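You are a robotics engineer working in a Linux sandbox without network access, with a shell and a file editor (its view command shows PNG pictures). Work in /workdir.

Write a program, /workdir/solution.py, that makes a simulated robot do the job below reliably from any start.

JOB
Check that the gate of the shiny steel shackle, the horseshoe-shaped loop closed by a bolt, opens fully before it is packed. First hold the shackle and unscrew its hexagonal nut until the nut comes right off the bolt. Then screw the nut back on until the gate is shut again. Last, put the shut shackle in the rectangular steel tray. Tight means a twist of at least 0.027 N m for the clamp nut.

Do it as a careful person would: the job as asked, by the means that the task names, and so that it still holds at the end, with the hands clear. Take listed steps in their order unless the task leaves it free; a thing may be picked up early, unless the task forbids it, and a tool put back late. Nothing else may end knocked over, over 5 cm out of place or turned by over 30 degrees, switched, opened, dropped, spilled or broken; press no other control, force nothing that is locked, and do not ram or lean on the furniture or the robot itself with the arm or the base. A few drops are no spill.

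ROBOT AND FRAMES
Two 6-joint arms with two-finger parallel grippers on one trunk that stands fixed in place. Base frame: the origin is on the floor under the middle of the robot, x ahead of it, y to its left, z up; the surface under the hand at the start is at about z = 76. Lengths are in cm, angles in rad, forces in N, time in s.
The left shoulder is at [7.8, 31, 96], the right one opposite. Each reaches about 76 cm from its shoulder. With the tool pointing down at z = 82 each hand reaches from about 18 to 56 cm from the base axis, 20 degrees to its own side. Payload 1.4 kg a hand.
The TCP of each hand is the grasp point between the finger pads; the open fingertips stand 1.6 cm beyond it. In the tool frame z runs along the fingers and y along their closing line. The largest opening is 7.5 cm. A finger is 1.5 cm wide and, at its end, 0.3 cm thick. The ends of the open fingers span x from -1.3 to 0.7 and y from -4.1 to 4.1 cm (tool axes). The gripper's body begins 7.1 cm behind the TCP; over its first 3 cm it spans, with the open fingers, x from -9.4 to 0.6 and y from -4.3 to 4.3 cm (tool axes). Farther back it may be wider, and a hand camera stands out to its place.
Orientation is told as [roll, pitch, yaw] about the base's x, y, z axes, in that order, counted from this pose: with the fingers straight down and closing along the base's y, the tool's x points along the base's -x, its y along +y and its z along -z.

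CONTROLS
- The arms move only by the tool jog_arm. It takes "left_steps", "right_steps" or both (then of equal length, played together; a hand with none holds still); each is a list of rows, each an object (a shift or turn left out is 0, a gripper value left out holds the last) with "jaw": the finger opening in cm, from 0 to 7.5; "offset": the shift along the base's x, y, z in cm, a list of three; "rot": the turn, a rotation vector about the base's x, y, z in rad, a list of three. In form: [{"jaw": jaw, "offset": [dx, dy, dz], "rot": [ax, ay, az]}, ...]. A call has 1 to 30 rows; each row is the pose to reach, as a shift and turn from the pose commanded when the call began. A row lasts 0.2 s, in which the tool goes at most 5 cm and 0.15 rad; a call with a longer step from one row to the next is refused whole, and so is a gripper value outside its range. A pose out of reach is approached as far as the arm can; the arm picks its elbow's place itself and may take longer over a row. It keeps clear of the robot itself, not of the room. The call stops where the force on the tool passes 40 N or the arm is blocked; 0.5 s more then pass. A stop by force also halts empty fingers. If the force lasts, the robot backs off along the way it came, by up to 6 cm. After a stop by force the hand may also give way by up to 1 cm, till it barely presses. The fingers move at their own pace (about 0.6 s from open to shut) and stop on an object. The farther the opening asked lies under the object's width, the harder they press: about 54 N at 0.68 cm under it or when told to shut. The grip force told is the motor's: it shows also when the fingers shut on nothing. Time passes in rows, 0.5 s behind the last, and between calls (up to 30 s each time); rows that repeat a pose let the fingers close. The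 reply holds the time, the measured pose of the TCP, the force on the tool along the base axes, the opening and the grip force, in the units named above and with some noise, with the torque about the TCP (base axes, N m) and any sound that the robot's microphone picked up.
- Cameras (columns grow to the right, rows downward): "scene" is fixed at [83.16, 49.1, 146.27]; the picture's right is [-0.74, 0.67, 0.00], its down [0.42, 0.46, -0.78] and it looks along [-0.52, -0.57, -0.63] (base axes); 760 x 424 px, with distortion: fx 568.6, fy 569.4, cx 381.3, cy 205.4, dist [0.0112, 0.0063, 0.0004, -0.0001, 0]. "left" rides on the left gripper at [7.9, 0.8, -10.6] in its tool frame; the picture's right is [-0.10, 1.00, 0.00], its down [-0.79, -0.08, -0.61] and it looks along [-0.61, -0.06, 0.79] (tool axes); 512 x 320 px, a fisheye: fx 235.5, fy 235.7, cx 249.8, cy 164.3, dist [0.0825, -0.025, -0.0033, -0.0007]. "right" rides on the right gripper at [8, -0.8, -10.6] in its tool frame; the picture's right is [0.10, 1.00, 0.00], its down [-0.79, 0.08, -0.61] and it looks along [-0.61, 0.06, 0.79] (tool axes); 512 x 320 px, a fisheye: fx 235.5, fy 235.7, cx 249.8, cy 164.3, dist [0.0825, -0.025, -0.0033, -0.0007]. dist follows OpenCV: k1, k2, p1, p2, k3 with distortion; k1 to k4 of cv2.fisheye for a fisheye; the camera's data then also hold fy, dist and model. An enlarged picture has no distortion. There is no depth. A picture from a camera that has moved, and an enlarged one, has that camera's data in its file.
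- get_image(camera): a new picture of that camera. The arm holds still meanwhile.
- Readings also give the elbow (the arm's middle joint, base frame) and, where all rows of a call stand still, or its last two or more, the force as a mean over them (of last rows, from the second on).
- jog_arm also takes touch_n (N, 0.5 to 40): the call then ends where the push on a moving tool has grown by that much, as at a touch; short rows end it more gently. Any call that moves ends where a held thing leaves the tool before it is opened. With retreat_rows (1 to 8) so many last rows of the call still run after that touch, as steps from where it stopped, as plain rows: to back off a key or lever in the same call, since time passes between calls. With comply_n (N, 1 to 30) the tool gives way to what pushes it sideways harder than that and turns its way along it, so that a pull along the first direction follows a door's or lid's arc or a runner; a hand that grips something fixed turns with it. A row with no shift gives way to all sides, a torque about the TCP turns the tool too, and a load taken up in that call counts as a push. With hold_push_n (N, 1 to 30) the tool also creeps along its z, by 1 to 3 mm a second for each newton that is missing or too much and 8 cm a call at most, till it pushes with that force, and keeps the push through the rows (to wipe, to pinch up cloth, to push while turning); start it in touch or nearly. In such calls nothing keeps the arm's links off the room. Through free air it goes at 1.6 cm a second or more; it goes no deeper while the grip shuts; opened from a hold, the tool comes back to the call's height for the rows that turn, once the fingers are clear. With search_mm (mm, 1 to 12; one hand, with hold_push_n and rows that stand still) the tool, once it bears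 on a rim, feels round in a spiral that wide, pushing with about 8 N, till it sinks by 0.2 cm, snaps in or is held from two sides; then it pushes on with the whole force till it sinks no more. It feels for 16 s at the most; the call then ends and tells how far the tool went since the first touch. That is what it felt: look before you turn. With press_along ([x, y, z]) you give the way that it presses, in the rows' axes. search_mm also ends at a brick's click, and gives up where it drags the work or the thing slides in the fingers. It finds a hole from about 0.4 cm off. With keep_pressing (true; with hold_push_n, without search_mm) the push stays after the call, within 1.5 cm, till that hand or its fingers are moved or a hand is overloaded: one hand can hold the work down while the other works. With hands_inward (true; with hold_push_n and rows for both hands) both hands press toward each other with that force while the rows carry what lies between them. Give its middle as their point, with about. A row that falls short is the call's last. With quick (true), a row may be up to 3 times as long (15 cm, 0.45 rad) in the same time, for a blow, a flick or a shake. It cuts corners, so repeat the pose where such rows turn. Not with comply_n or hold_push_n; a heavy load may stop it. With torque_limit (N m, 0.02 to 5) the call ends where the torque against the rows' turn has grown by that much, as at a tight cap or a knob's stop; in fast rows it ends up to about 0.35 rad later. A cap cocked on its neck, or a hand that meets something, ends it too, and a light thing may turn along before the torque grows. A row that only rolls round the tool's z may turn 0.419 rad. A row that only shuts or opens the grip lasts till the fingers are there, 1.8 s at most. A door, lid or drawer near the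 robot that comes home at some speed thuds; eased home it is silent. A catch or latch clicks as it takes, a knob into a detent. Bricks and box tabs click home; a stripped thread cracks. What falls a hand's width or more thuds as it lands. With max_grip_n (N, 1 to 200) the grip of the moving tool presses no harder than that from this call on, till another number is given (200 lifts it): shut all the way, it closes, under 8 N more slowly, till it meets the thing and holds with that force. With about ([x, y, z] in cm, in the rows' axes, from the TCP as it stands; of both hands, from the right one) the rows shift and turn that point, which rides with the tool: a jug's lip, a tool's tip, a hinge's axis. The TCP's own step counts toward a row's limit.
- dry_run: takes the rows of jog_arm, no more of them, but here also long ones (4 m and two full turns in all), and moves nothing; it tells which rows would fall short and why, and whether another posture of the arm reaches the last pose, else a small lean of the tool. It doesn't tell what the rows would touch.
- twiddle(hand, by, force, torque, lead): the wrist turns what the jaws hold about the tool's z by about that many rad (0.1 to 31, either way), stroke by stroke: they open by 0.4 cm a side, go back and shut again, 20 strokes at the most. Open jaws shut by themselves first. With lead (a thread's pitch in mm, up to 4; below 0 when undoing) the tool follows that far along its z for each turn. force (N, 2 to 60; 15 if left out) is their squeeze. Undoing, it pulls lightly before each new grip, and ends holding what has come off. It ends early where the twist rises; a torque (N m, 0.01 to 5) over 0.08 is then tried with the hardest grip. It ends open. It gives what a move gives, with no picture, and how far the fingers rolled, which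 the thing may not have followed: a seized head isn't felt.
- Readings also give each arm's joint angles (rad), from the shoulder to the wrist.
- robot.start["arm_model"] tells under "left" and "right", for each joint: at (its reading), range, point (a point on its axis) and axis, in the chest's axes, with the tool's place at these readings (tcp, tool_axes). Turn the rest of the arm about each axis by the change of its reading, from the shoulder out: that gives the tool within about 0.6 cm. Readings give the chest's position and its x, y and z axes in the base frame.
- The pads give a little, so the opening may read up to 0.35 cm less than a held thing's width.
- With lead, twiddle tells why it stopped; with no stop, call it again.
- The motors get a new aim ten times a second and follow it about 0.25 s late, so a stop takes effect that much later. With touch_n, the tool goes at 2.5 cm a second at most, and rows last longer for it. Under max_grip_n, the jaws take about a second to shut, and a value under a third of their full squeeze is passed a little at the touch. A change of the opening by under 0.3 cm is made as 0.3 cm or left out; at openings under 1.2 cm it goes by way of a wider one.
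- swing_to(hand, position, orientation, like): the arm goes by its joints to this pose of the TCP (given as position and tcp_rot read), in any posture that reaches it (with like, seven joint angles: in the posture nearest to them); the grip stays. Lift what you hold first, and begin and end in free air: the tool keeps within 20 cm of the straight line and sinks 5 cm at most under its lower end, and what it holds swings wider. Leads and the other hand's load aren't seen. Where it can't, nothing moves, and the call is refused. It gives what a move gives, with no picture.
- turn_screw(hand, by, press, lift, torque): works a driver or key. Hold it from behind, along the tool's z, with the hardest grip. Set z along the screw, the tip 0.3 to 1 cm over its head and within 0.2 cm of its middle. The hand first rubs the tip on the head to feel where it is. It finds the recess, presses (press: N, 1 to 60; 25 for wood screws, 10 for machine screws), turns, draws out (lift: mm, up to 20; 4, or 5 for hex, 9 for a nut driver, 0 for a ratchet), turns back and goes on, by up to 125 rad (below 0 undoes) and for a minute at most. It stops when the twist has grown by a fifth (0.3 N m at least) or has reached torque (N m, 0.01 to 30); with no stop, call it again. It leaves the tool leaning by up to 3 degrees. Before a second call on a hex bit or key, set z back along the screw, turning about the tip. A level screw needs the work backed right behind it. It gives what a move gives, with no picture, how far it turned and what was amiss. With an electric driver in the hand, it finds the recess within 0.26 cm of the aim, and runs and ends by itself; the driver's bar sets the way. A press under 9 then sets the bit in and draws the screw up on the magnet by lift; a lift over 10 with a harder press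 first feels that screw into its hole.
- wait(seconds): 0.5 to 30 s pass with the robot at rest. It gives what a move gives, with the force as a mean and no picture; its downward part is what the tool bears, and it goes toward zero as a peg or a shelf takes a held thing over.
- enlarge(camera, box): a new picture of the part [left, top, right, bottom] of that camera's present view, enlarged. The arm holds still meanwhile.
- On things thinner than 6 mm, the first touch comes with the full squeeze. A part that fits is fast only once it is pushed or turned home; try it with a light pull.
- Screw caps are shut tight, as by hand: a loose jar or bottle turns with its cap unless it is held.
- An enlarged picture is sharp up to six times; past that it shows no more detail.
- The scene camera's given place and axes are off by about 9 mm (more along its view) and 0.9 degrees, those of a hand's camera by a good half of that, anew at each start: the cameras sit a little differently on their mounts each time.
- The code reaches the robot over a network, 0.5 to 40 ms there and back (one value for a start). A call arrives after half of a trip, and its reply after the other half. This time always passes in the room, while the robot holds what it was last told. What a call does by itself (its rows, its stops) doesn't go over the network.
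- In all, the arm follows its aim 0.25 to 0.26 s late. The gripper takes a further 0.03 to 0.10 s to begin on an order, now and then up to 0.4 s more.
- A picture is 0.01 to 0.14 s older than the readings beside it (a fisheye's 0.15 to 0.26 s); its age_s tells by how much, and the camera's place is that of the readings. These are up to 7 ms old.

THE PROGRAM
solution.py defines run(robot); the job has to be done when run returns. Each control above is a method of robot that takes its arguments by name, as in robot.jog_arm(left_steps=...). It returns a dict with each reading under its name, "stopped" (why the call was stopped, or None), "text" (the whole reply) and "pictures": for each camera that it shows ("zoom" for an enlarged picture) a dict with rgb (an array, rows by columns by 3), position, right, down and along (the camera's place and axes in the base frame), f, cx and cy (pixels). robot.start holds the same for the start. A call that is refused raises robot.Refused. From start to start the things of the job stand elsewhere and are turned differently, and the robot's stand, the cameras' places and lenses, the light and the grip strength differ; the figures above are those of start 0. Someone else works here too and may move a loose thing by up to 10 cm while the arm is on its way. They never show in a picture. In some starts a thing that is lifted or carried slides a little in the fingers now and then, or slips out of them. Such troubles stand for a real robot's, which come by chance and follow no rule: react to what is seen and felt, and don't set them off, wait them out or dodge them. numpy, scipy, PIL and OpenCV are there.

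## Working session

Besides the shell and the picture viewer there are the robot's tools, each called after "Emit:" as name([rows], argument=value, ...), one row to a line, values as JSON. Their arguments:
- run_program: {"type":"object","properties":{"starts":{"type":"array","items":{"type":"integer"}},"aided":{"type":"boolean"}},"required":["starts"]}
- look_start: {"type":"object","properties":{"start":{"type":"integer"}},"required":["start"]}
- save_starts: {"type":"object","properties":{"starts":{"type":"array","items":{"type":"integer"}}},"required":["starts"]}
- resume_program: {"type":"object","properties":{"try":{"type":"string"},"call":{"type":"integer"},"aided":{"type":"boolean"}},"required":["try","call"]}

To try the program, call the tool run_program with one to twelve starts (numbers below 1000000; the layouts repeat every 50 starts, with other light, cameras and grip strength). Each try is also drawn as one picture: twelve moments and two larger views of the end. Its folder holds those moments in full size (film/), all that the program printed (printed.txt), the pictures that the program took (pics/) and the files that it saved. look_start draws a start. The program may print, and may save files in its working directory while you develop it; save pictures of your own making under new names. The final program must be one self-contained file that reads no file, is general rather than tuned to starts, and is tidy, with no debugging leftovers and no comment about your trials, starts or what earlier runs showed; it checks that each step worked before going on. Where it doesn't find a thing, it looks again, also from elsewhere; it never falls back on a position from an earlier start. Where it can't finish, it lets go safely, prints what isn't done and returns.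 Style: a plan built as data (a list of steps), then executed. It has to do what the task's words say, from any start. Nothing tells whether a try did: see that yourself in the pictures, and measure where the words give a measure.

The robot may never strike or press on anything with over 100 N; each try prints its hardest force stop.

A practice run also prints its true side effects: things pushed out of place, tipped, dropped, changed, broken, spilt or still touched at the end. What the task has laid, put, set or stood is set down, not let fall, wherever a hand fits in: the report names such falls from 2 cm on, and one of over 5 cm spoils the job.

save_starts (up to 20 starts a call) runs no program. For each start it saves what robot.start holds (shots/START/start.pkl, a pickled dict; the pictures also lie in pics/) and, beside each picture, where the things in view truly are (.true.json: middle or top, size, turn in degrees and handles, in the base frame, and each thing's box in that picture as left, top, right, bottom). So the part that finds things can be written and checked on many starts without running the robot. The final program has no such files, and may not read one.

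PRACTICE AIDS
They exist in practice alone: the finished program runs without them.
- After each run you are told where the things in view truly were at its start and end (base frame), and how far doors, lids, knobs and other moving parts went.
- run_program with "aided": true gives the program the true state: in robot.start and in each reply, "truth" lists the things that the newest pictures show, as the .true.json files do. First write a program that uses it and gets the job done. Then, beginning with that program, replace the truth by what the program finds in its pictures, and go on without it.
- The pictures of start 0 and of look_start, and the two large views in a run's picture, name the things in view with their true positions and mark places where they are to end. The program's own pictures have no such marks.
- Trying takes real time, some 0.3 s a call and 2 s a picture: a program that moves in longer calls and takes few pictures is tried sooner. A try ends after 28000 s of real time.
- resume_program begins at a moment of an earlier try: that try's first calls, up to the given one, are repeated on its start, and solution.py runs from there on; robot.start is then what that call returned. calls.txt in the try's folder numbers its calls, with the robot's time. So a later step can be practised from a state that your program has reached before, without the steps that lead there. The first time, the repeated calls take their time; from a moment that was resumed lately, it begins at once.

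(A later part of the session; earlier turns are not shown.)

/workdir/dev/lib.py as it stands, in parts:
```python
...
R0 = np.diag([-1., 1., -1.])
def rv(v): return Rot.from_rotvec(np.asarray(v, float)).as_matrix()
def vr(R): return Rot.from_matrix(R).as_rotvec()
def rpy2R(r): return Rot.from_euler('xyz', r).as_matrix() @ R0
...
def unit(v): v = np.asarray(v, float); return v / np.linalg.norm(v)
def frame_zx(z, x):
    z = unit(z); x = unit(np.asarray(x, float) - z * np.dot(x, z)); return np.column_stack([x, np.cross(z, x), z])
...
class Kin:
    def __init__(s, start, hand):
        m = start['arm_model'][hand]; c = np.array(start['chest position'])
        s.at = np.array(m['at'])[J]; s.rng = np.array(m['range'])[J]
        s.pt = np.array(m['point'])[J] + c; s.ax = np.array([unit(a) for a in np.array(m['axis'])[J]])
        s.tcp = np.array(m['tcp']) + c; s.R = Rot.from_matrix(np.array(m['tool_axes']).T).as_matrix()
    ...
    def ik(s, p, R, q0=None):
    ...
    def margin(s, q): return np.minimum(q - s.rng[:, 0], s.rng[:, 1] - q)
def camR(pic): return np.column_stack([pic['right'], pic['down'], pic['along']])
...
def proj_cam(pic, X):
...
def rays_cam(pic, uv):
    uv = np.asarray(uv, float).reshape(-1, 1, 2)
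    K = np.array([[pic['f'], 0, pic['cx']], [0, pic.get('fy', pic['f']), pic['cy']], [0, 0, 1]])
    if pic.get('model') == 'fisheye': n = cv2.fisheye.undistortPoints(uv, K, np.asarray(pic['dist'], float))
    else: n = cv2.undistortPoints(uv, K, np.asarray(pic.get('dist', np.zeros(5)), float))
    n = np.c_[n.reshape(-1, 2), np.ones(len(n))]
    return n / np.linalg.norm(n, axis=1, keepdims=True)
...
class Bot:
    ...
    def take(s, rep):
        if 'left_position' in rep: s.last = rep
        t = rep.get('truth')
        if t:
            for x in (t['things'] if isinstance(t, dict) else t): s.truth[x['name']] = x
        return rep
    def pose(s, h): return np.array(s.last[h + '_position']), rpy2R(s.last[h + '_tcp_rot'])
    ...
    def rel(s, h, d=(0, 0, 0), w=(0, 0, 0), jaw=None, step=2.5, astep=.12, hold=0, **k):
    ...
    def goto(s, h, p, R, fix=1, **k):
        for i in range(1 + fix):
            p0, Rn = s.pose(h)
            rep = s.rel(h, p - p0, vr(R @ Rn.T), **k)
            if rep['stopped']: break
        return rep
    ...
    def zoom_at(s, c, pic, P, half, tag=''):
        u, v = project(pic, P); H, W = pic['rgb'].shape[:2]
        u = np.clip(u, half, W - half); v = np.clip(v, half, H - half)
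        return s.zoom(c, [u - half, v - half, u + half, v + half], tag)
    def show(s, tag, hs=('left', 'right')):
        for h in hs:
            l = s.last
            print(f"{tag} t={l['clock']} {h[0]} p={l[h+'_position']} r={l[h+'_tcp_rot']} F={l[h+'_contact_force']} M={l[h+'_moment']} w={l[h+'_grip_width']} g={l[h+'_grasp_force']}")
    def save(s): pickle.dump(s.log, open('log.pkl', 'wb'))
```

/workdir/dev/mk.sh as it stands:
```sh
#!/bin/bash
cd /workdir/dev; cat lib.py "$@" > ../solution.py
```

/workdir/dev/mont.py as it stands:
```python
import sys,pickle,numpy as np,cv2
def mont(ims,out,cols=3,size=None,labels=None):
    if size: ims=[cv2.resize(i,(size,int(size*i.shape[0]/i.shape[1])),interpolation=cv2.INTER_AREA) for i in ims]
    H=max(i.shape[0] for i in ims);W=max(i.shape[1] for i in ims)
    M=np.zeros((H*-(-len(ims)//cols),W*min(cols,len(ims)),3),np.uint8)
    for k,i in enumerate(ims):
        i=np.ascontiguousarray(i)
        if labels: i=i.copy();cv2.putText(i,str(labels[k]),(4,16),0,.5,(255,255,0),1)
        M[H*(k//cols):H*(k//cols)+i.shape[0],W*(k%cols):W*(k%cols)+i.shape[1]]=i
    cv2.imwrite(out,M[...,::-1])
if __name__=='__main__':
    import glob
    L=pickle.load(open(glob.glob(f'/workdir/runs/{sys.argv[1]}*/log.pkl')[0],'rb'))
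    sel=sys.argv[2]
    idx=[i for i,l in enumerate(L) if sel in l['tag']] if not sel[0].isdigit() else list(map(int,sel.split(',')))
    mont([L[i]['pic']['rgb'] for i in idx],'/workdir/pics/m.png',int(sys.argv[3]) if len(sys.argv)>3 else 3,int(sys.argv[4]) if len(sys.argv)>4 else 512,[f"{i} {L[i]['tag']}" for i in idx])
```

View /workdir/pics/m.png

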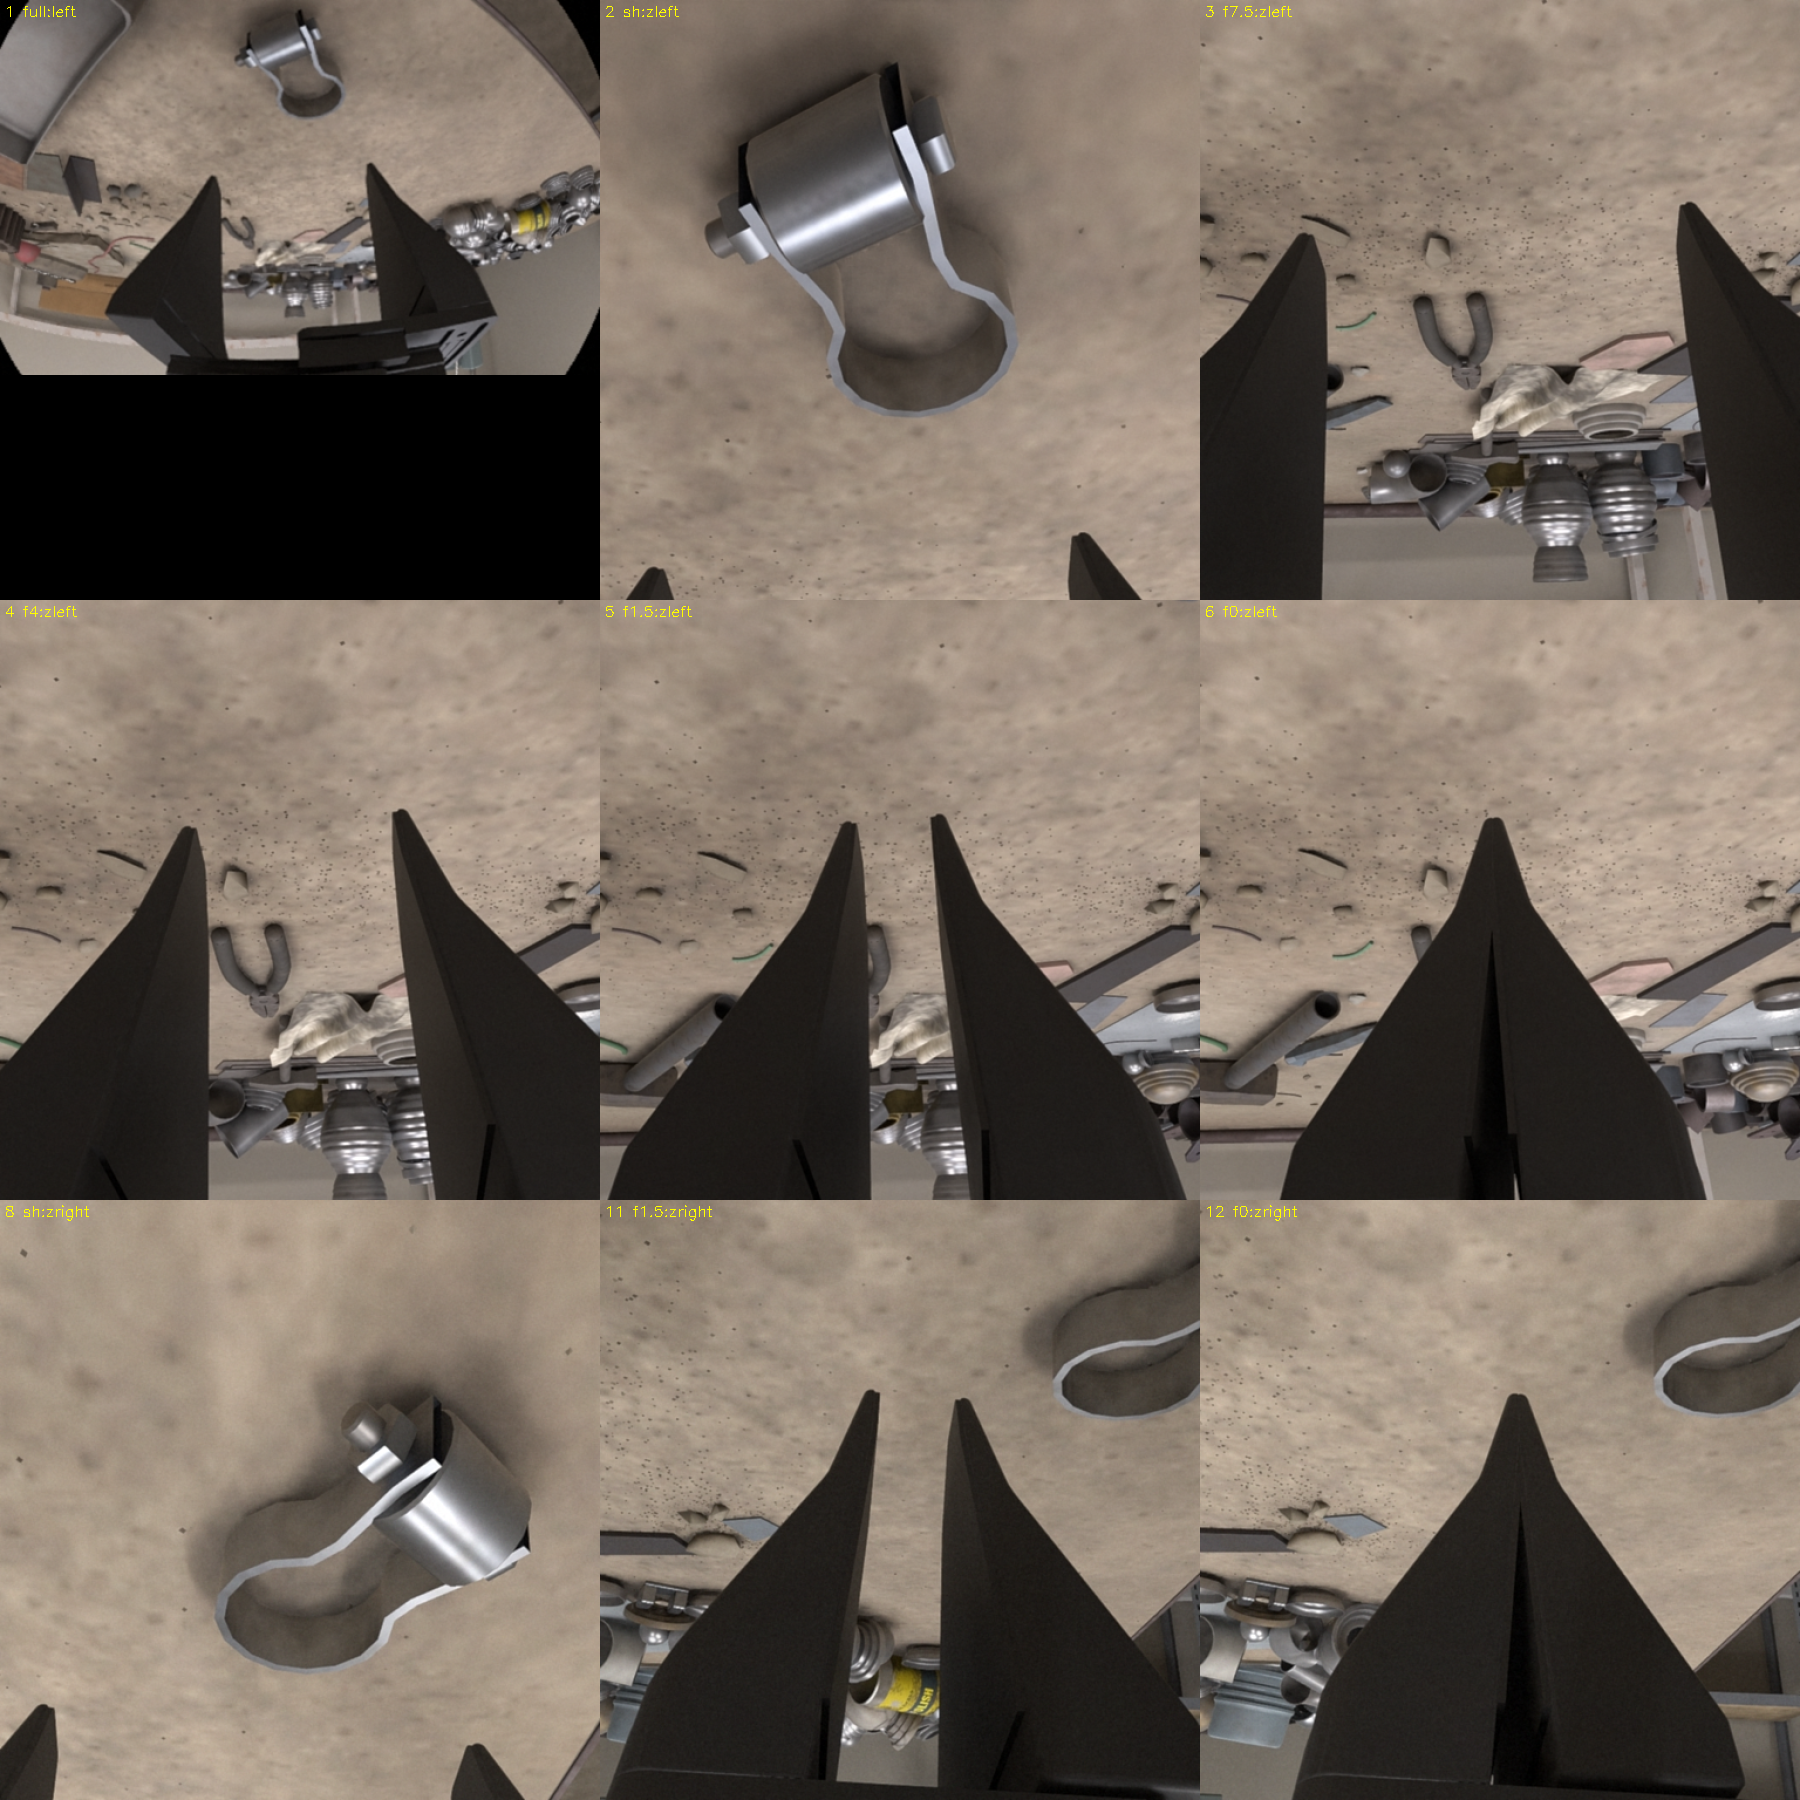

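```bash
cd /workdir/dev; cat > vis.py <<'E'
def T_(R=None, p=(0, 0, 0)):
    T = np.eye(4); T[:3, :3] = np.eye(3) if R is None else R; T[:3, 3] = p; return T
inv = np.linalg.inv
def xf(T, P): return np.asarray(P, float) @ T[:3, :3].T + T[:3, 3]
def dT(x): return T_(cv2.Rodrigues(np.asarray(x[3:6], float))[0], x[:3])
def Td(T): return np.r_[T[:3, 3], vr(T[:3, :3])]
def camT(pic): return T_(Rot.from_matrix(camR(pic)).as_matrix(), pic['position'])
def loft(rings, caps=True):
    n = len(rings[0]); V = np.vstack(rings); F = []
    for k in range(len(rings) - 1):
        F += [[k * n + i, k * n + (i + 1) % n, (k + 1) * n + (i + 1) % n, (k + 1) * n + i] for i in range(n)]
    F += [list(range(n))[::-1], list(range(len(V) - n, len(V)))]
    vol = sum(np.dot(V[f[0]], np.cross(V[f[i]], V[f[i + 1]])) for f in F for i in range(1, len(f) - 1))
    return V, [f if vol > 0 else f[::-1] for f in F]
def lathe(profile, n, phase=0.):
    a = phase + np.arange(n) * 2 * np.pi / n
    return loft([np.c_[r * np.cos(a), np.full(n, y), r * np.sin(a)] for r, y in profile])
class Mesh:
    def __init__(s, parts, sharp=.9):
        V = []; F = []; part = []
        for k, (v, f) in enumerate(parts):
            F += [[i + len(V) for i in g] for g in f]; V += list(v); part += [k] * len(v)
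        s.V = V = np.array(V); s.part = np.array(part)
        s.N = np.array([unit(np.cross(V[f], np.roll(V[f], -1, 0)).sum(0)) for f in F])
        s.tri = V[np.array([[f[0], f[i], f[i + 1]] for f in F for i in range(1, len(f) - 1)])]
        side = {(f[i - 1], f[i]): k for k, f in enumerate(F) for i in range(len(f))}
        s.E = np.array([[i, j, k, side[j, i]] for (i, j), k in side.items() if i < j])
        s.sharp = (s.N[s.E[:, 2]] * s.N[s.E[:, 3]]).sum(1) < np.cos(sharp)
    def outline(s, eye, gap=.2, others=()):
        to = eye - s.V[s.E[:, 0]]
        a, b = ((to * s.N[s.E[:, k]]).sum(1) > 0 for k in (2, 3))
        E = s.E[(a != b) | (s.sharp & a)]
        L = np.linalg.norm(s.V[E[:, 0]] - s.V[E[:, 1]], axis=1)
        n = np.round(L / gap + .1).astype(int); E = np.repeat(E, n, 0)
        t = np.concatenate([(np.arange(k) + .5) / max(k, 1) for k in n])[:, None]
        D = s.V[E[:, 1]] - s.V[E[:, 0]]; P = s.V[E[:, 0]] + t * D
        ok = ~hidden(P, eye, np.concatenate([s.tri, *others]))
        return P[ok], (D / np.linalg.norm(D, axis=1, keepdims=True))[ok], E[ok], t[ok]
def hidden(P, eye, tri):
    a, b, c = (tri - eye).transpose(1, 0, 2); n = np.cross(b - a, c - a); d = (n * a).sum(1)
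    a, b, c, n, d = (x[d < 0] for x in (a, b, c, n, d))
    r = (P - eye); r = r * (1 - .06 / np.linalg.norm(r, axis=1, keepdims=True))
    return ((r @ np.cross(a, b).T < 0) & (r @ np.cross(b, c).T < 0) & (r @ np.cross(c, a).T < 0) & (r @ n.T < d)).any(1)
def prep(pic, blur=.8):
    if '_g' not in pic:
        g = cv2.GaussianBlur(np.log(pic['rgb'].astype(np.float32) + 40), (0, 0), blur)
        pic['_g'] = g; pic['_l'] = cv2.GaussianBlur(pic['rgb'].astype(np.float32), (0, 0), blur)
    return pic['_l']
def normals2d(pic, T, P, D):
    uv = proj_cam(pic, xf(T, P)); t = proj_cam(pic, xf(T, P + .01 * D)) - uv
    t /= np.linalg.norm(t, axis=1, keepdims=True) + 1e-12
    return uv, t[:, ::-1] * [1, -1]
def profiles(pic, uv, n, reach):
    g = prep(pic); k = np.arange(-reach - 2, reach + 3); t = n[:, ::-1] * [-1, 1]; S = 0
    for a in (-2, 0, 2):
        q = ((uv + a * t)[:, None] + k[None, :, None] * n[:, None]).astype(np.float32)
        S = S + cv2.remap(g, q[..., 0], q[..., 1], cv2.INTER_LINEAR, borderMode=cv2.BORDER_REPLICATE) / 3
    G = (S[:, 2:] - S[:, :-2]) / 2; m = G.mean(2)
    return np.sqrt(m ** 2 + 4 * ((G - m[..., None]) ** 2).mean(2))
def snap(pic, uv, n, reach):
    G = profiles(pic, uv, n, reach); m = G[:, 1:-1]; k = np.arange(-reach, reach + 1)
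    sc = np.where((m >= G[:, :-2]) & (m > G[:, 2:]), m / (m + 6), 0) * np.exp(-.5 * (k / (.7 * reach)) ** 2)
    j = sc.argmax(1); i = np.arange(len(j)); a, b, c = G[i, j], G[i, j + 1], G[i, j + 2]
    off = k[j] + np.clip(.5 * (a - c) / np.minimum(a - 2 * b + c, -1e-6), -.5, .5)
    H, W = pic['rgb'].shape[:2]
    w = np.where(sc[i, j] > 0, b * b / (b * b + 9), 0) * ((uv > 3) & (uv < [W - 4, H - 4])).all(1)
    return off, w
def refine(pic, mesh, T, reaches=(20, 14, 10, 7, 5, 3, 3), sig=(2, 2, 2, .2, .2, .2), gap=.2, others=lambda T: ()):
    T0 = T; W0 = 1 / np.asarray(sig, float) ** 2
    for reach in reaches:
        P, D, _, _ = mesh.outline(inv(T)[:3, 3], gap, others(T))
        uv, n = normals2d(pic, T, P, D); off, w = snap(pic, uv, n, reach)
        A = np.stack([((proj_cam(pic, xf(T @ dT(e * 1e-4), P)) - uv) * n).sum(1) / 1e-4 for e in np.eye(6)], 1)
        x = np.zeros(6); x0 = Td(inv(T0) @ T); c = max(reach / 4, .7)
        for it in range(6):
            ww = w / (1 + ((off - A @ x) / (c * (3 if it == 0 else 1.5))) ** 2) ** 2 / (c * c * 4)
            x = np.linalg.solve(A.T @ (A * ww[:, None]) + np.diag(W0), A.T @ (ww * off) - W0 * x0)
        T = T @ dT(x)
    r = off - A @ x
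    return T, float((w * np.exp(-.5 * r * r)).mean())
def slide(pic, mesh, T, reach, gap=.2, keep=1):
    prep(pic); g = cv2.resize(pic['_g'], None, fx=.5, fy=.5, interpolation=cv2.INTER_AREA).mean(2)
    gx, gy = cv2.Sobel(g, -1, 1, 0) / 8, cv2.Sobel(g, -1, 0, 1) / 8; m = gx * gx + gy * gy + .03 ** 2
    r = reach // 2; F = [np.pad(cv2.GaussianBlur(f, (0, 0), 1.2), r) for f in ((gx * gx - gy * gy) / m, 2 * gx * gy / m)]
    P, D, _, _ = mesh.outline(inv(T)[:3, 3], gap); uv, n = normals2d(pic, T, P, D)
    S = np.zeros((2 * r + 1, 2 * r + 1), np.float32)
    for (u, v), (a, b) in zip(np.round(uv / 2 - .25).astype(int), n):
        if 0 <= u < g.shape[1] and 0 <= v < g.shape[0]:
            S += (a * a - b * b) * F[0][v:v + 2 * r + 1, u:u + 2 * r + 1] + 2 * a * b * F[1][v:v + 2 * r + 1, u:u + 2 * r + 1]
    dv, du = np.unravel_index(S.argmax(), S.shape); c = uv.mean(0)
    a, b = rays_cam(pic, [c, c + 2 * np.array([du - r, dv - r])])
    return T_(rv(np.cross(a, b))) @ T, S.max() / len(P)
def draw(pic, items, scale=1):
    im = cv2.resize(pic['rgb'], None, fx=scale, fy=scale, interpolation=cv2.INTER_CUBIC)
    for (P, T), col in zip(items, [(255, 0, 0), (0, 255, 0), (0, 200, 255), (255, 255, 0), (255, 0, 255)] * 3):
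        for u, v in proj_cam(pic, xf(T, P)): cv2.circle(im, (int(((u + .5) * scale - .5) * 16), int(((v + .5) * scale - .5) * 16)), 18, col, -1, cv2.LINE_AA, 4)
    return im
E
cat > L.py <<'E'
exec(open('/workdir/dev/lib.py').read()); exec(open('/workdir/dev/vis.py').read())
import glob, json, sys
from mont import mont
def load(name): return pickle.load(open(glob.glob(f'/workdir/runs/{name}/log.pkl')[0], 'rb'))
E
cat > ba.py <<'E'
from L import *
cx=(np.array([139,287,551,671,772,894,1020,1128,1201,1226])-287)/110*.975
cy=np.array([2.03,2.11,1.645,1.77,2.47,2.75,2.61,2.0,1.1,0])*.975
C=np.c_[cx,cy]; full=np.vstack([C,C[-2::-1]*[1,-1]]); t=np.gradient(full,axis=0); t/=np.linalg.norm(t,axis=1,keepdims=True); nn=t[:10,::-1]*[-1,1]
names='h rs ls cs rb yb cb rh h0 h1 ph rn n0 n1 pn'.split()
x0=np.r_[(C+.155*nn).ravel(),(C-.155*nn).ravel(),1.1,1.57,1.72,.1,.48,3.8,.1,.95,2.2,2.8,0,.95,2.25,2.93,0]
def parts(x):
    O=x[:20].reshape(10,2).copy();I=x[20:40].reshape(10,2).copy();O[9,1]=I[9,1]=0
    O,I=[np.vstack([a,a[-2::-1]*[1,-1]]) for a in (O,I)]
    h,rs,ls,cs,rb,yb,cb,rh,h0,h1,ph,rn,n0,n1,pn=x[40:]
    return [loft([np.array([[*o,h],[*i,h],[*i,-h],[*o,-h]]) for o,i in zip(O,I)]),
      lathe([(rs-cs,-ls),(rs,-ls+cs),(rs,ls-cs),(rs-cs,ls)],32),lathe([(rb-cb,-yb),(rb,-yb+cb),(rb,-2.1)],20),
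      lathe([(rh,h0),(rh,h1)],6,ph),lathe([(rn,-n1),(rn,-n0)],6,pn)]
def bundle(views,x,rounds=(8,6,4,3,3)):
    for reach in rounds:
        M=Mesh(parts(x)); V0=M.V
        dV=np.stack([(np.vstack([p[0] for p in parts(x+e*1e-4)])-V0)/1e-4 for e in np.eye(len(x))])
        rows=[];rhs=[];ws=[]
        for k,v in enumerate(views):
            pic,T=v['pic'],v['T']
            P,D,E,t=M.outline(inv(T)[:3,3],.12,v.get('occ',()));uv,n=normals2d(pic,T,P,D);off,w=snap(pic,uv,n,reach)
            A=np.zeros((len(P),len(x)+6*len(views)))
            Jp=np.stack([((proj_cam(pic,xf(T@dT(e*1e-4),P))-uv)*n).sum(1)/1e-4 for e in np.eye(6)],1)
            A[:,len(x)+6*k:len(x)+6*k+6]=Jp
            A[:,:len(x)]=np.einsum('knc,nc->nk',dV[:,E[:,0]]*(1-t)+dV[:,E[:,1]]*t,Jp[:,:3])
            rows.append(A);rhs.append(off);ws.append(w)
        A=np.vstack(rows);b=np.concatenate(rhs);w=np.concatenate(ws);d=np.zeros(A.shape[1])
        g=np.zeros(A.shape[1]);g[18]=1;g[0]=g[20]=-.5
        for it in range(6):
            ww=w/(1+((b-A@d)/(reach if it==0 else reach/3))**2)**2
            H=A.T@(A*ww[:,None])+np.diag(np.r_[np.full(len(x),300.),np.full(6*len(views),1.)])+1e8*np.outer(g,g)
            d=np.linalg.solve(H,A.T@(ww*b)+1e8*g*(9.8-g[:len(x)]@x))
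        x=x+d[:len(x)]
        for k,v in enumerate(views): v['T']=v['T']@dT(d[len(x)+6*k:len(x)+6*k+6])
        r=b-A@d;print(reach,np.sqrt((ww*r*r).sum()/ww.sum()),(w*np.exp(-.5*r*r)).mean())
    print(x[:20].reshape(10,2).T,x[20:40].reshape(10,2).T,dict(zip(names,x[40:].round(3).tolist())),sep='\n')
    return x
if __name__=='__main__':
    M=Mesh(parts(x0));views=[]
    for f in sorted(glob.glob('../runs/00[34]*/log.pkl')):
        for i,l in enumerate(pickle.load(open(f,'rb'))):
            if l['tag'].startswith('sh') or ('003' in f and i in (1,3,8,13)):
                c=np.array(l['truth']['gate clamp']['centre']);S=T_(rv([0,.06,0]),c+[-3.5,.5,.2]);pic=l['pic']
                T=inv(camT(pic))@S; best=[]
                for yaw in (-.06,0,.06):
                  for sc in (.96,1,1.04):
                    T1=T@dT([0,0,0,0,0,yaw]);T1[:3,3]*=sc;best.append(slide(pic,M,T1,110,.3))
                best.sort(key=lambda b:-b[1])
                T,sc=max((refine(pic,M,b[0],(10,8,6,5,4,3,3)) for b in best[:4]),key=lambda r:r[1])
                views.append(dict(pic=pic,T=T,S=S,tag=l['tag'])); 
    x=bundle(views,x0);np.save('shape.npy',x);M=Mesh(parts(x))
    for v in views:
        v['T'],sc=refine(v['pic'],M,v['T'],(5,4,3,3));print(v['tag'],round(sc,2),Td(inv(v['S'])@camT(v['pic'])@v['T']), round(np.linalg.norm(v['T'][:3,3])/np.linalg.norm(v['S'][:3,3]-v['pic']['position']),3))
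    pickle.dump(views,open('views.pkl','wb'))
    mont([draw(v['pic'],[(M.outline(inv(v['T'])[:3,3])[0],v['T'])],1.3) for v in [views[i] for i in (1,2,3,5,6,12)]],'../pics/m.png',3)
E
time python3 ba.py
```

```text
8 0.6306425555934189 0.6780321603032315
6 0.4525681542191534 0.7237238973169339
4 0.32834399936233716 0.7305681726184278
3 0.2643255628064216 0.7339840821764032
3 0.26291296192357855 0.734389115464618
[[-1.253 -0.013  2.363  3.342  4.234  5.388  6.576  7.617  8.305  8.551]
 [ 2.189  2.2    1.832  1.946  2.649  2.964  2.796  2.165  1.18   0.   ]]
[[-1.246 -0.02   2.33   3.477  4.386  5.411  6.465  7.377  7.989  8.205]
 [ 1.842  1.852  1.488  1.625  2.343  2.621  2.473  1.914  1.047  0.   ]]
{'h': 1.146, 'rs': 1.657, 'ls': 1.788, 'cs': 0.129, 'rb': 0.456, 'yb': 3.847, 'cb': 0.107, 'rh': 0.874, 'h0': 2.265, 'h1': 2.803, 'ph': -0.002, 'rn': 0.922, 'n0': 2.386, 'n1': 3.058, 'pn': 0.004}
:zscene 0.82 [-0.632  2.125 -0.897  0.011  0.004 -0.003] 1.025
:zleft 0.77 [-0.437  0.647 -0.836 -0.027  0.088  0.058] 1.02
:zleft 0.68 [-0.036  0.718 -1.163 -0.037  0.08   0.055] 1.073
:zleft 0.65 [-0.427  0.922 -1.182 -0.016  0.078  0.058] 1.039
sh:zscene 0.75 [ 0.198 -0.909 -2.72   0.005 -0.005  0.01 ] 1.03
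sh:zleft 0.75 [ 1.133 -1.868 -0.653 -0.061 -0.031  0.019] 1.072
sh:zright 0.73 [ 0.805  0.82  -0.474 -0.     0.001  0.021] 1.05
sh:zscene 0.77 [-0.672  2.392 -2.208  0.002 -0.001  0.014] 1.036
sh:zleft 0.73 [-0.671  0.761 -1.275 -0.005  0.021 -0.006] 1.026
sh:zright 0.77 [ 0.316  0.779 -0.137  0.007 -0.011  0.048] 1.028
sh:zscene 0.66 [-2.261 -0.846 -1.639  0.006 -0.004  0.007] 1.036
sh:zleft 0.74 [ 0.328 -0.444 -1.275  0.002  0.041  0.089] 1.06
sh:zright 0.73 [-0.099 -0.308 -0.337  0.025  0.066 -0.015] 1.002
sh:zscene 0.73 [ 0.005  1.748 -2.038  0.014  0.005 -0.005] 1.029
sh:zleft 0.76 [ 1.661 -0.801 -0.61  -0.006 -0.039 -0.032] 1.073
sh:zright 0.72 [ 0.846 -0.035 -1.251 -0.034  0.006  0.033] 1.057
sh:zscene 0.74 [-1.193 -0.17  -3.84   0.002  0.008 -0.015] 1.034
sh:zleft 0.76 [ 0.601 -0.355 -0.173 -0.028 -0.026  0.038] 1.025
sh:zright 0.75 [ 0.59   1.65   0.378  0.059 -0.023 -0.005] 1.039
sh:zscene 0.74 [-1.637 -1.338 -2.084 -0.003 -0.005  0.005] 1.033
sh:zleft 0.74 [-0.025 -0.657  0.173 -0.019  0.003  0.035] 0.999
sh:zright 0.76 [ 0.012  2.313  1.329  0.07  -0.062 -0.018] 1.016
real	0m9.605s
user	0m15.396s
sys	0m0.575s
```

View /workdir/pics/m.png

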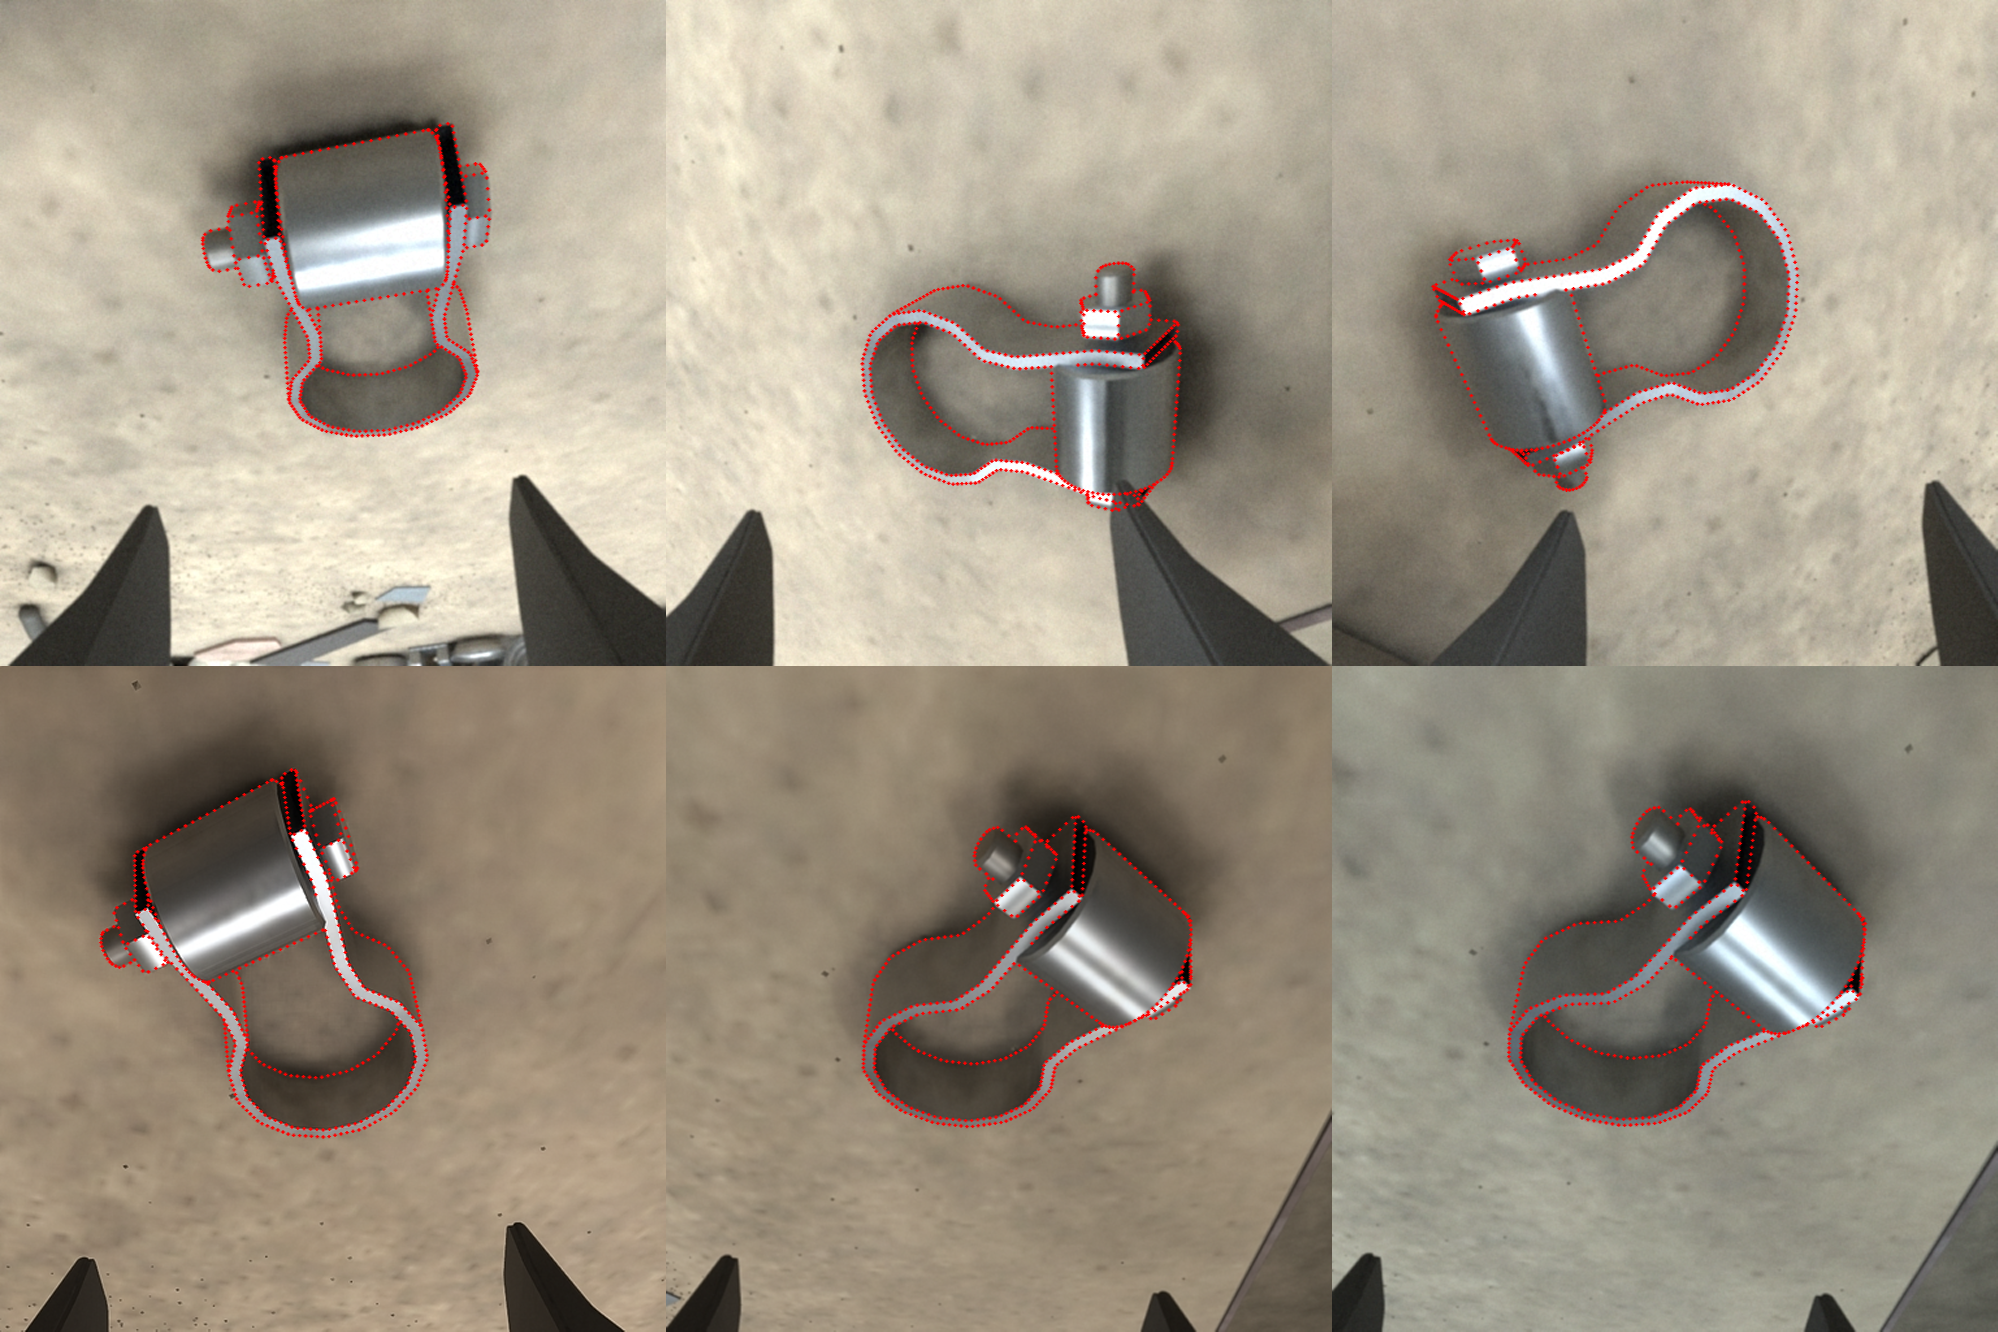

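```bash
cd /workdir/dev; cat > cfg.py <<'E'
from L import *
st=pickle.load(open('../shots/1/start.pkl','rb'));K={h:Kin(st,h) for h in('left','right')}
for s in range(6):
    d=pickle.load(open(f'../shots/{s}/start.pkl','rb'))
    print([Td(inv(T_(rpy2R(d[h+'_tcp_rot']),d[h+'_position']))@camT(d['pictures'][h])) for h in K], d['pictures']['left']['f'])
G=T_(rv([0,-.5,0])@R0,[5.4,0,.3])
def test(p,yaw,up,spin):
    S=T_(rv([0,0,yaw])@rv([-up,0,0])@rv([0,spin,0]),p)
    Lp=S@G;q,e=K['left'].ik(Lp[:3,3],Lp[:3,:3]);out=f'{p} {yaw} {up} {spin} L {q.round(2)} e{e:.1f} m{K["left"].margin(q).min():.2f} R:'
    for roll in np.arange(-2.,2.1,.5):
        R=frame_zx(S[:3,1],[-.3,-.2,-1] if up>1 else [0,0,-1])@rv([0,0,roll]);q,e=K['right'].ik(xf(S,[0,-3.8,0]),R)
        out+=f' {K["right"].margin(q).min():.2f}' if e<.1 else ' --'
        if roll==0:qm=q
    print(out,qm.round(2))
for p in ([45,2,98],[50,8,96]):
  for yaw,up,spin in [(0,0,0),(-.6,0,0),(-.6,0,-.3),(-.6,.4,-.3),(-.6,.8,-.3),(-.6,.8,-.8),(-1.,.8,0),(-1.2,1.2,-.3),(-1.57,1.57,-.3)]: test(p,yaw,up,spin)
E
python3 cfg.py
cat > e3.py <<'E'
def run(robot):
    b = Bot(robot); K = {h: Kin(robot.start, h) for h in ('left', 'right')}
    try:
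        G=T_(rv([0,-.5,0])@R0,[5.4,0,.3])
        S=T_(rv([0,0,-.6])@rv([-.4,0,0])@rv([0,-.1,0]),[45,2,98]); Lp=S@G
        b.goto('right', np.array([30,-24,103]), frame_zx(S[:3,1],[0,0,-1]), fix=0)
        b.goto('left', Lp[:3,3], Lp[:3,:3], jaw=4)
        for roll in (-1.6,-.8,0,.8,1.6):
            R=frame_zx(S[:3,1],[0,0,-1])@rv([0,0,roll])
            b.goto('right', xf(S,[-1,-3.8,-1]), R, jaw=2.5, hold=2); b.show('roll')
            p=b.pic('left'); b.zoom_at('left',p,xf(S,[-1,-4.8,-1]),85,'side'); b.pic('right')
        R=frame_zx(S[:3,1],[0,0,-1]); P=xf(S,[-1,-7,-1]); b.goto('right',P,R,fix=0)
        def rep(tag):
            p,Rn=b.pose('right'); print(tag, b.last['clock'], p-P, vr(Rn@R.T), b.q('right'), b.last['right_contact_force'], b.last['right_moment'])
        rep('arrive')
        for i in range(2): b.take(robot.wait(seconds=1)); rep('wait')
        for i in range(3): b.rel('right'); rep('zero')
        for ax in range(3):
            for sg in (1,1,1,1,-1,-1,-1,-1):
                b.rel('right',np.eye(3)[ax]*.1*sg); rep(f'{ax}{sg:+d}')
    finally:
        b.save()
E
./mk.sh vis.py e3.py
```

```text
[array([  7.972,   0.714, -10.603,  -0.496,  -0.546,   1.601]), array([  7.929,  -0.812, -10.61 ,  -0.533,  -0.483,   1.414])] 235.5
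[array([  7.915,   0.814, -10.642,  -0.497,  -0.548,   1.601]), array([  7.96 ,  -0.751, -10.62 ,  -0.533,  -0.484,   1.416])] 235.5
[array([  7.933,   0.857, -10.611,  -0.498,  -0.547,   1.601]), array([  7.986,  -0.721, -10.596,  -0.535,  -0.484,   1.415])] 235.5
[array([  8.011,   0.815, -10.597,  -0.494,  -0.548,   1.6  ]), array([  8.012,  -0.782, -10.592,  -0.532,  -0.486,   1.415])] 235.5
[array([  7.98 ,   0.843, -10.621,  -0.499,  -0.547,   1.602]), array([  7.981,  -0.74 , -10.623,  -0.535,  -0.482,   1.415])] 235.5
[array([  7.931,   0.698, -10.634,  -0.497,  -0.55 ,   1.603]), array([  7.932,  -0.808, -10.604,  -0.535,  -0.486,   1.416])] 235.5
[45, 2, 98] 0 0 0 L [0.61 0.89 0.54 1.28 1.85 0.55] e0.0 m0.25 R: 0.06 0.29 0.28 0.27 0.25 0.24 0.23 0.23 0.06 [ 0.29  0.49  2.05 -0.97  0.29  0.  ]
[45, 2, 98] -0.6 0 0 L [0.62 0.85 0.63 1.16 1.58 0.02] e0.0 m0.38 R: 0.06 0.19 0.30 0.39 0.42 0.41 0.35 0.27 0.06 [ 0.5   0.22  2.46 -1.11  1.1  -0.  ]
[45, 2, 98] -0.6 0 -0.3 L [0.62 0.46 1.35 0.54 1.59 0.02] e0.0 m1.00 R: 0.06 0.19 0.30 0.39 0.42 0.41 0.35 0.27 0.06 [ 0.5   0.22  2.46 -1.11  1.1  -0.  ]
[45, 2, 98] -0.6 0.4 -0.3 L [0.48 0.47 1.38 0.47 1.21 0.21] e0.0 m1.06 R: -- 0.43 0.82 0.90 0.95 0.97 0.95 0.80 0.30 [ 0.55  0.08  2.1  -0.18  1.18 -0.17]
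[45, 2, 98] -0.6 0.8 -0.3 L [0.36 0.52 1.48 0.28 0.85 0.46] e0.0 m0.82 R: -- 0.36 0.85 0.98 0.94 0.94 0.97 0.93 0.44 [ 0.61  0.3   1.51  0.59  1.32 -0.26]
[45, 2, 98] -0.6 0.8 -0.8 L [ 0.38  0.26  2.1  -0.58  1.17  0.74] e0.0 m0.95 R: -- 0.36 0.85 0.98 0.94 0.94 0.97 0.93 0.44 [ 0.61  0.3   1.51  0.59  1.32 -0.26]
[45, 2, 98] -1.0 0.8 0 L [ 0.42  1.28  0.03  1.54  0.66 -0.28] e3.5 m0.00 R: 0.26 0.76 1.03 0.99 0.98 1.01 1.02 0.53 0.02 [0.72 0.27 1.55 0.55 1.67 0.11]
[45, 2, 98] -1.2 1.2 -0.3 L [ 0.35  1.31  0.18  1.54  0.25 -0.17] e2.7 m0.00 R: 0.35 0.24 0.10 -- -- 0.07 0.23 0.34 -- [0.72 1.01 0.16 1.54 1.69 0.21]
[45, 2, 98] -1.57 1.57 -0.3 L [ 0.4   1.44  0.03  1.54  0.22 -1.08] e23.9 m0.00 R: -- -- -- -- -- -- -- -- -- [0.68 1.12 0.03 1.54 1.57 0.09]
[50, 8, 96] 0 0 0 L [0.45 0.93 0.57 1.19 1.78 0.4 ] e0.0 m0.35 R: 0.06 0.38 0.38 0.36 0.34 0.33 0.32 0.31 0.06 [ 0.38  0.74  1.71 -0.88  0.38 -0.  ]
[50, 8, 96] -0.6 0 0 L [ 0.47  0.91  0.61  1.13  1.51 -0.12] e0.0 m0.41 R: 0.06 0.27 0.35 0.42 0.45 0.45 0.42 0.35 0.06 [ 0.58  0.5   2.16 -1.08  1.18 -0.  ]
[50, 8, 96] -0.6 0 -0.3 L [ 0.45  0.51  1.34  0.49  1.46 -0.1 ] e0.0 m1.05 R: 0.06 0.27 0.35 0.42 0.45 0.45 0.42 0.35 0.06 [ 0.58  0.5   2.16 -1.08  1.18 -0.  ]
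[50, 8, 96] -0.6 0.4 -0.3 L [0.32 0.58 1.28 0.52 1.09 0.08] e0.0 m1.02 R: -- 0.45 0.95 1.18 1.20 1.16 1.12 0.76 0.26 [ 0.61  0.38  1.82 -0.2   1.24 -0.15]
[50, 8, 96] -0.6 0.8 -0.3 L [0.21 0.68 1.28 0.41 0.74 0.31] e0.0 m0.71 R: -- 0.38 0.88 0.94 0.88 0.88 0.92 0.88 0.38 [ 0.65  0.62  1.12  0.65  1.35 -0.23]
[50, 8, 96] -0.6 0.8 -0.8 L [ 0.2   0.4   1.99 -0.59  0.99  0.69] e0.0 m0.95 R: -- 0.38 0.88 0.94 0.88 0.88 0.92 0.88 0.38 [ 0.65  0.62  1.12  0.65  1.35 -0.23]
[50, 8, 96] -1.0 0.8 0 L [ 0.29  1.32  0.03  1.54  0.66 -0.47] e5.8 m0.00 R: 0.26 0.76 0.98 0.93 0.92 0.96 0.99 0.50 -- [0.75 0.6  1.16 0.62 1.69 0.13]
[50, 8, 96] -1.2 1.2 -0.3 L [ 0.22  1.41  0.07  1.54  0.27 -0.53] e7.7 m0.00 R: -- -- -- -- -- -- -- -- -- [0.74 0.89 0.6  1.23 1.7  0.23]
[50, 8, 96] -1.57 1.57 -0.3 L [ 0.28  1.44  0.03  1.54  0.33 -1.25] e27.4 m0.00 R: -- -- -- -- -- -- -- -- -- [0.7  0.93 0.6  1.33 1.57 0.12]
```

Emit:
run_program(starts=[1], aided=true)

```text
start 1: the program ran to its end; ended at 52 s after 58 calls; force stops 0; side effects: none; picture: runs/005_start1/film.png
truly, at the start (base frame, cm): gate clamp middle [57.1, 9.6, 77.4], turned 0.0 degrees; steel tray middle [41.8, -7.4, 78.0], turned -66.0 degrees; clamp nut middle [53.8, 7.5, 77.6], turned 0.0 degrees; rusty plate middle [46.9, -37.3, 76.1], turned -135.0 degrees; scrap plate middle [53.3, -30.9, 76.1], turned -135.0 degrees; angle iron middle [59.4, -25.3, 77.7], turned 126.0 degrees; stone chip middle [63.0, -23.3, 76.8], turned -104.0 degrees; stone chip middle [64.6, -19.9, 76.7], turned -78.0 degrees
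truly, at the end (base frame, cm): gate clamp middle [57.1, 9.6, 77.4], turned 0.0 degrees; steel tray middle [41.8, -7.4, 78.0], turned -66.0 degrees; clamp nut middle [53.8, 7.5, 77.6], turned 0.0 degrees; stone chip middle [64.6, -19.9, 76.7], turned -78.0 degrees; stone chip middle [63.0, -23.3, 76.8], turned -104.0 degrees; angle iron middle [59.4, -25.3, 77.7], turned 126.0 degrees; stone chip middle [70.9, -15.0, 76.3], turned -170.0 degrees; stone chip middle [67.2, -20.2, 76.4], turned -62.0 degrees; stone chip middle [75.5, -10.7, 76.4], turned 155.0 degrees; stone chip middle [65.5, -26.3, 76.5], turned -125.0 degrees; scrap plate middle [53.3, -30.9, 76.1], turned -135.0 degrees; stone chip middle [76.4, -17.7, 76.2], turned -117.0 degrees; rusty plate middle [46.9, -37.3, 76.1], turned -135.0 degrees; stone chip middle [68.4, -34.3, 76.4], turned -121.0 degrees
.166 -0.173] [0.8, 0.5, -1.2] [0.06, -0.03, 0.01]
0-1 39.3 [ 0.17  -0.032 -0.608] [ 0.003  0.01  -0.009] [ 0.525 -0.037  2.236 -0.188  1.168 -0.173] [1.9, 0.4, -1.4] [0.04, -0.01, 0.0]
0-1 40.1 [ 0.16  -0.032 -0.598] [ 0.003  0.01  -0.009] [ 0.525 -0.037  2.238 -0.188  1.168 -0.173] [2.9, 1.1, -0.6] [0.08, -0.01, 0.06]
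1+1 40.8 [ 0.16  -0.032 -0.598] [ 0.003  0.01  -0.009] [ 0.525 -0.037  2.238 -0.188  1.168 -0.173] [2.6, 0.1, -0.5] [0.06, 0.01, 0.04]
1+1 41.5 [ 0.08   0.068 -0.608] [ 0.003  0.009 -0.007] [ 0.531 -0.037  2.238 -0.188  1.169 -0.173] [2.4, 0.7, 0.2] [0.04, 0.02, 0.06]
1+1 42.3 [ 0.03   0.148 -0.618] [ 0.002  0.008 -0.005] [ 0.532 -0.037  2.238 -0.188  1.173 -0.171] [2.2, -0.9, -0.3] [-0.04, 0.02, 0.04]
1+1 43.0 [-0.03   0.238 -0.618] [ 0.002  0.007 -0.006] [ 0.536 -0.037  2.236 -0.188  1.176 -0.171] [0.6, -0.1, -0.8] [-0.04, -0.01, 0.05]
1-1 43.7 [-0.03   0.238 -0.618] [ 0.002  0.007 -0.006] [ 0.536 -0.037  2.236 -0.188  1.176 -0.171] [1.8, -0.2, -1.1] [0.01, 0.0, 0.04]
1-1 44.5 [ 0.02   0.158 -0.638] [ 0.002  0.007 -0.006] [ 0.534 -0.037  2.238 -0.188  1.175 -0.173] [1.2, 0.6, 0.7] [0.04, -0.01, 0.04]
1-1 45.2 [ 0.08   0.098 -0.628] [ 0.002  0.007 -0.008] [ 0.532 -0.037  2.238 -0.188  1.175 -0.173] [1.1, 1.0, -0.3] [-0.02, 0.01, -0.05]
1-1 45.9 [ 0.1    0.058 -0.598] [ 0.002  0.007 -0.008] [ 0.531 -0.038  2.236 -0.188  1.175 -0.173] [2.7, 1.5, -0.4] [0.01, -0.02, -0.03]
2+1 46.7 [ 0.1    0.068 -0.598] [ 0.002  0.007 -0.008] [ 0.531 -0.038  2.236 -0.188  1.175 -0.173] [2.0, 1.4, -0.4] [0.0, -0.03, 0.02]
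2+1 47.4 [ 0.05   0.048 -0.498] [ 0.002  0.007 -0.008] [ 0.531 -0.042  2.236 -0.185  1.175 -0.173] [2.0, 1.1, -0.4] [0.0, -0.06, -0.03]
2+1 48.1 [ 0.03   0.008 -0.538] [ 0.     0.009 -0.01 ] [ 0.531 -0.042  2.236 -0.182  1.173 -0.173] [-0.4, 1.5, -3.7] [0.06, -0.09, -0.07]
2+1 48.9 [-0.08   0.058 -0.568] [-0.002  0.012 -0.008] [ 0.534 -0.044  2.236 -0.178  1.175 -0.171] [-2.2, -0.9, -2.9] [0.04, -0.09, 0.07]
2-1 49.6 [-0.01  -0.032 -0.548] [-0.002  0.012 -0.009] [ 0.531 -0.044  2.236 -0.178  1.175 -0.173] [-0.8, 1.5, -1.7] [0.01, 0.0, -0.07]
2-1 50.3 [-0.01  -0.032 -0.548] [-0.002  0.012 -0.009] [ 0.531 -0.044  2.236 -0.178  1.175 -0.173] [0.7, 1.0, -0.4] [-0.02, 0.03, -0.01]
2-1 51.0 [-0.01  -0.032 -0.548] [-0.002  0.012 -0.009] [ 0.531 -0.044  2.236 -0.178  1.175 -0.173] [0.8, -0.1, -1.0] [0.0, 0.01, 0.0]
2-1 51.8 [-0.01  -0.032 -0.548] [-0.     0.011 -0.009] [ 0.531 -0.044  2.236 -0.178  1.175 -0.173] [0.6, 0.9, -0.1] [-0.03, 0.03, -0.03]
```

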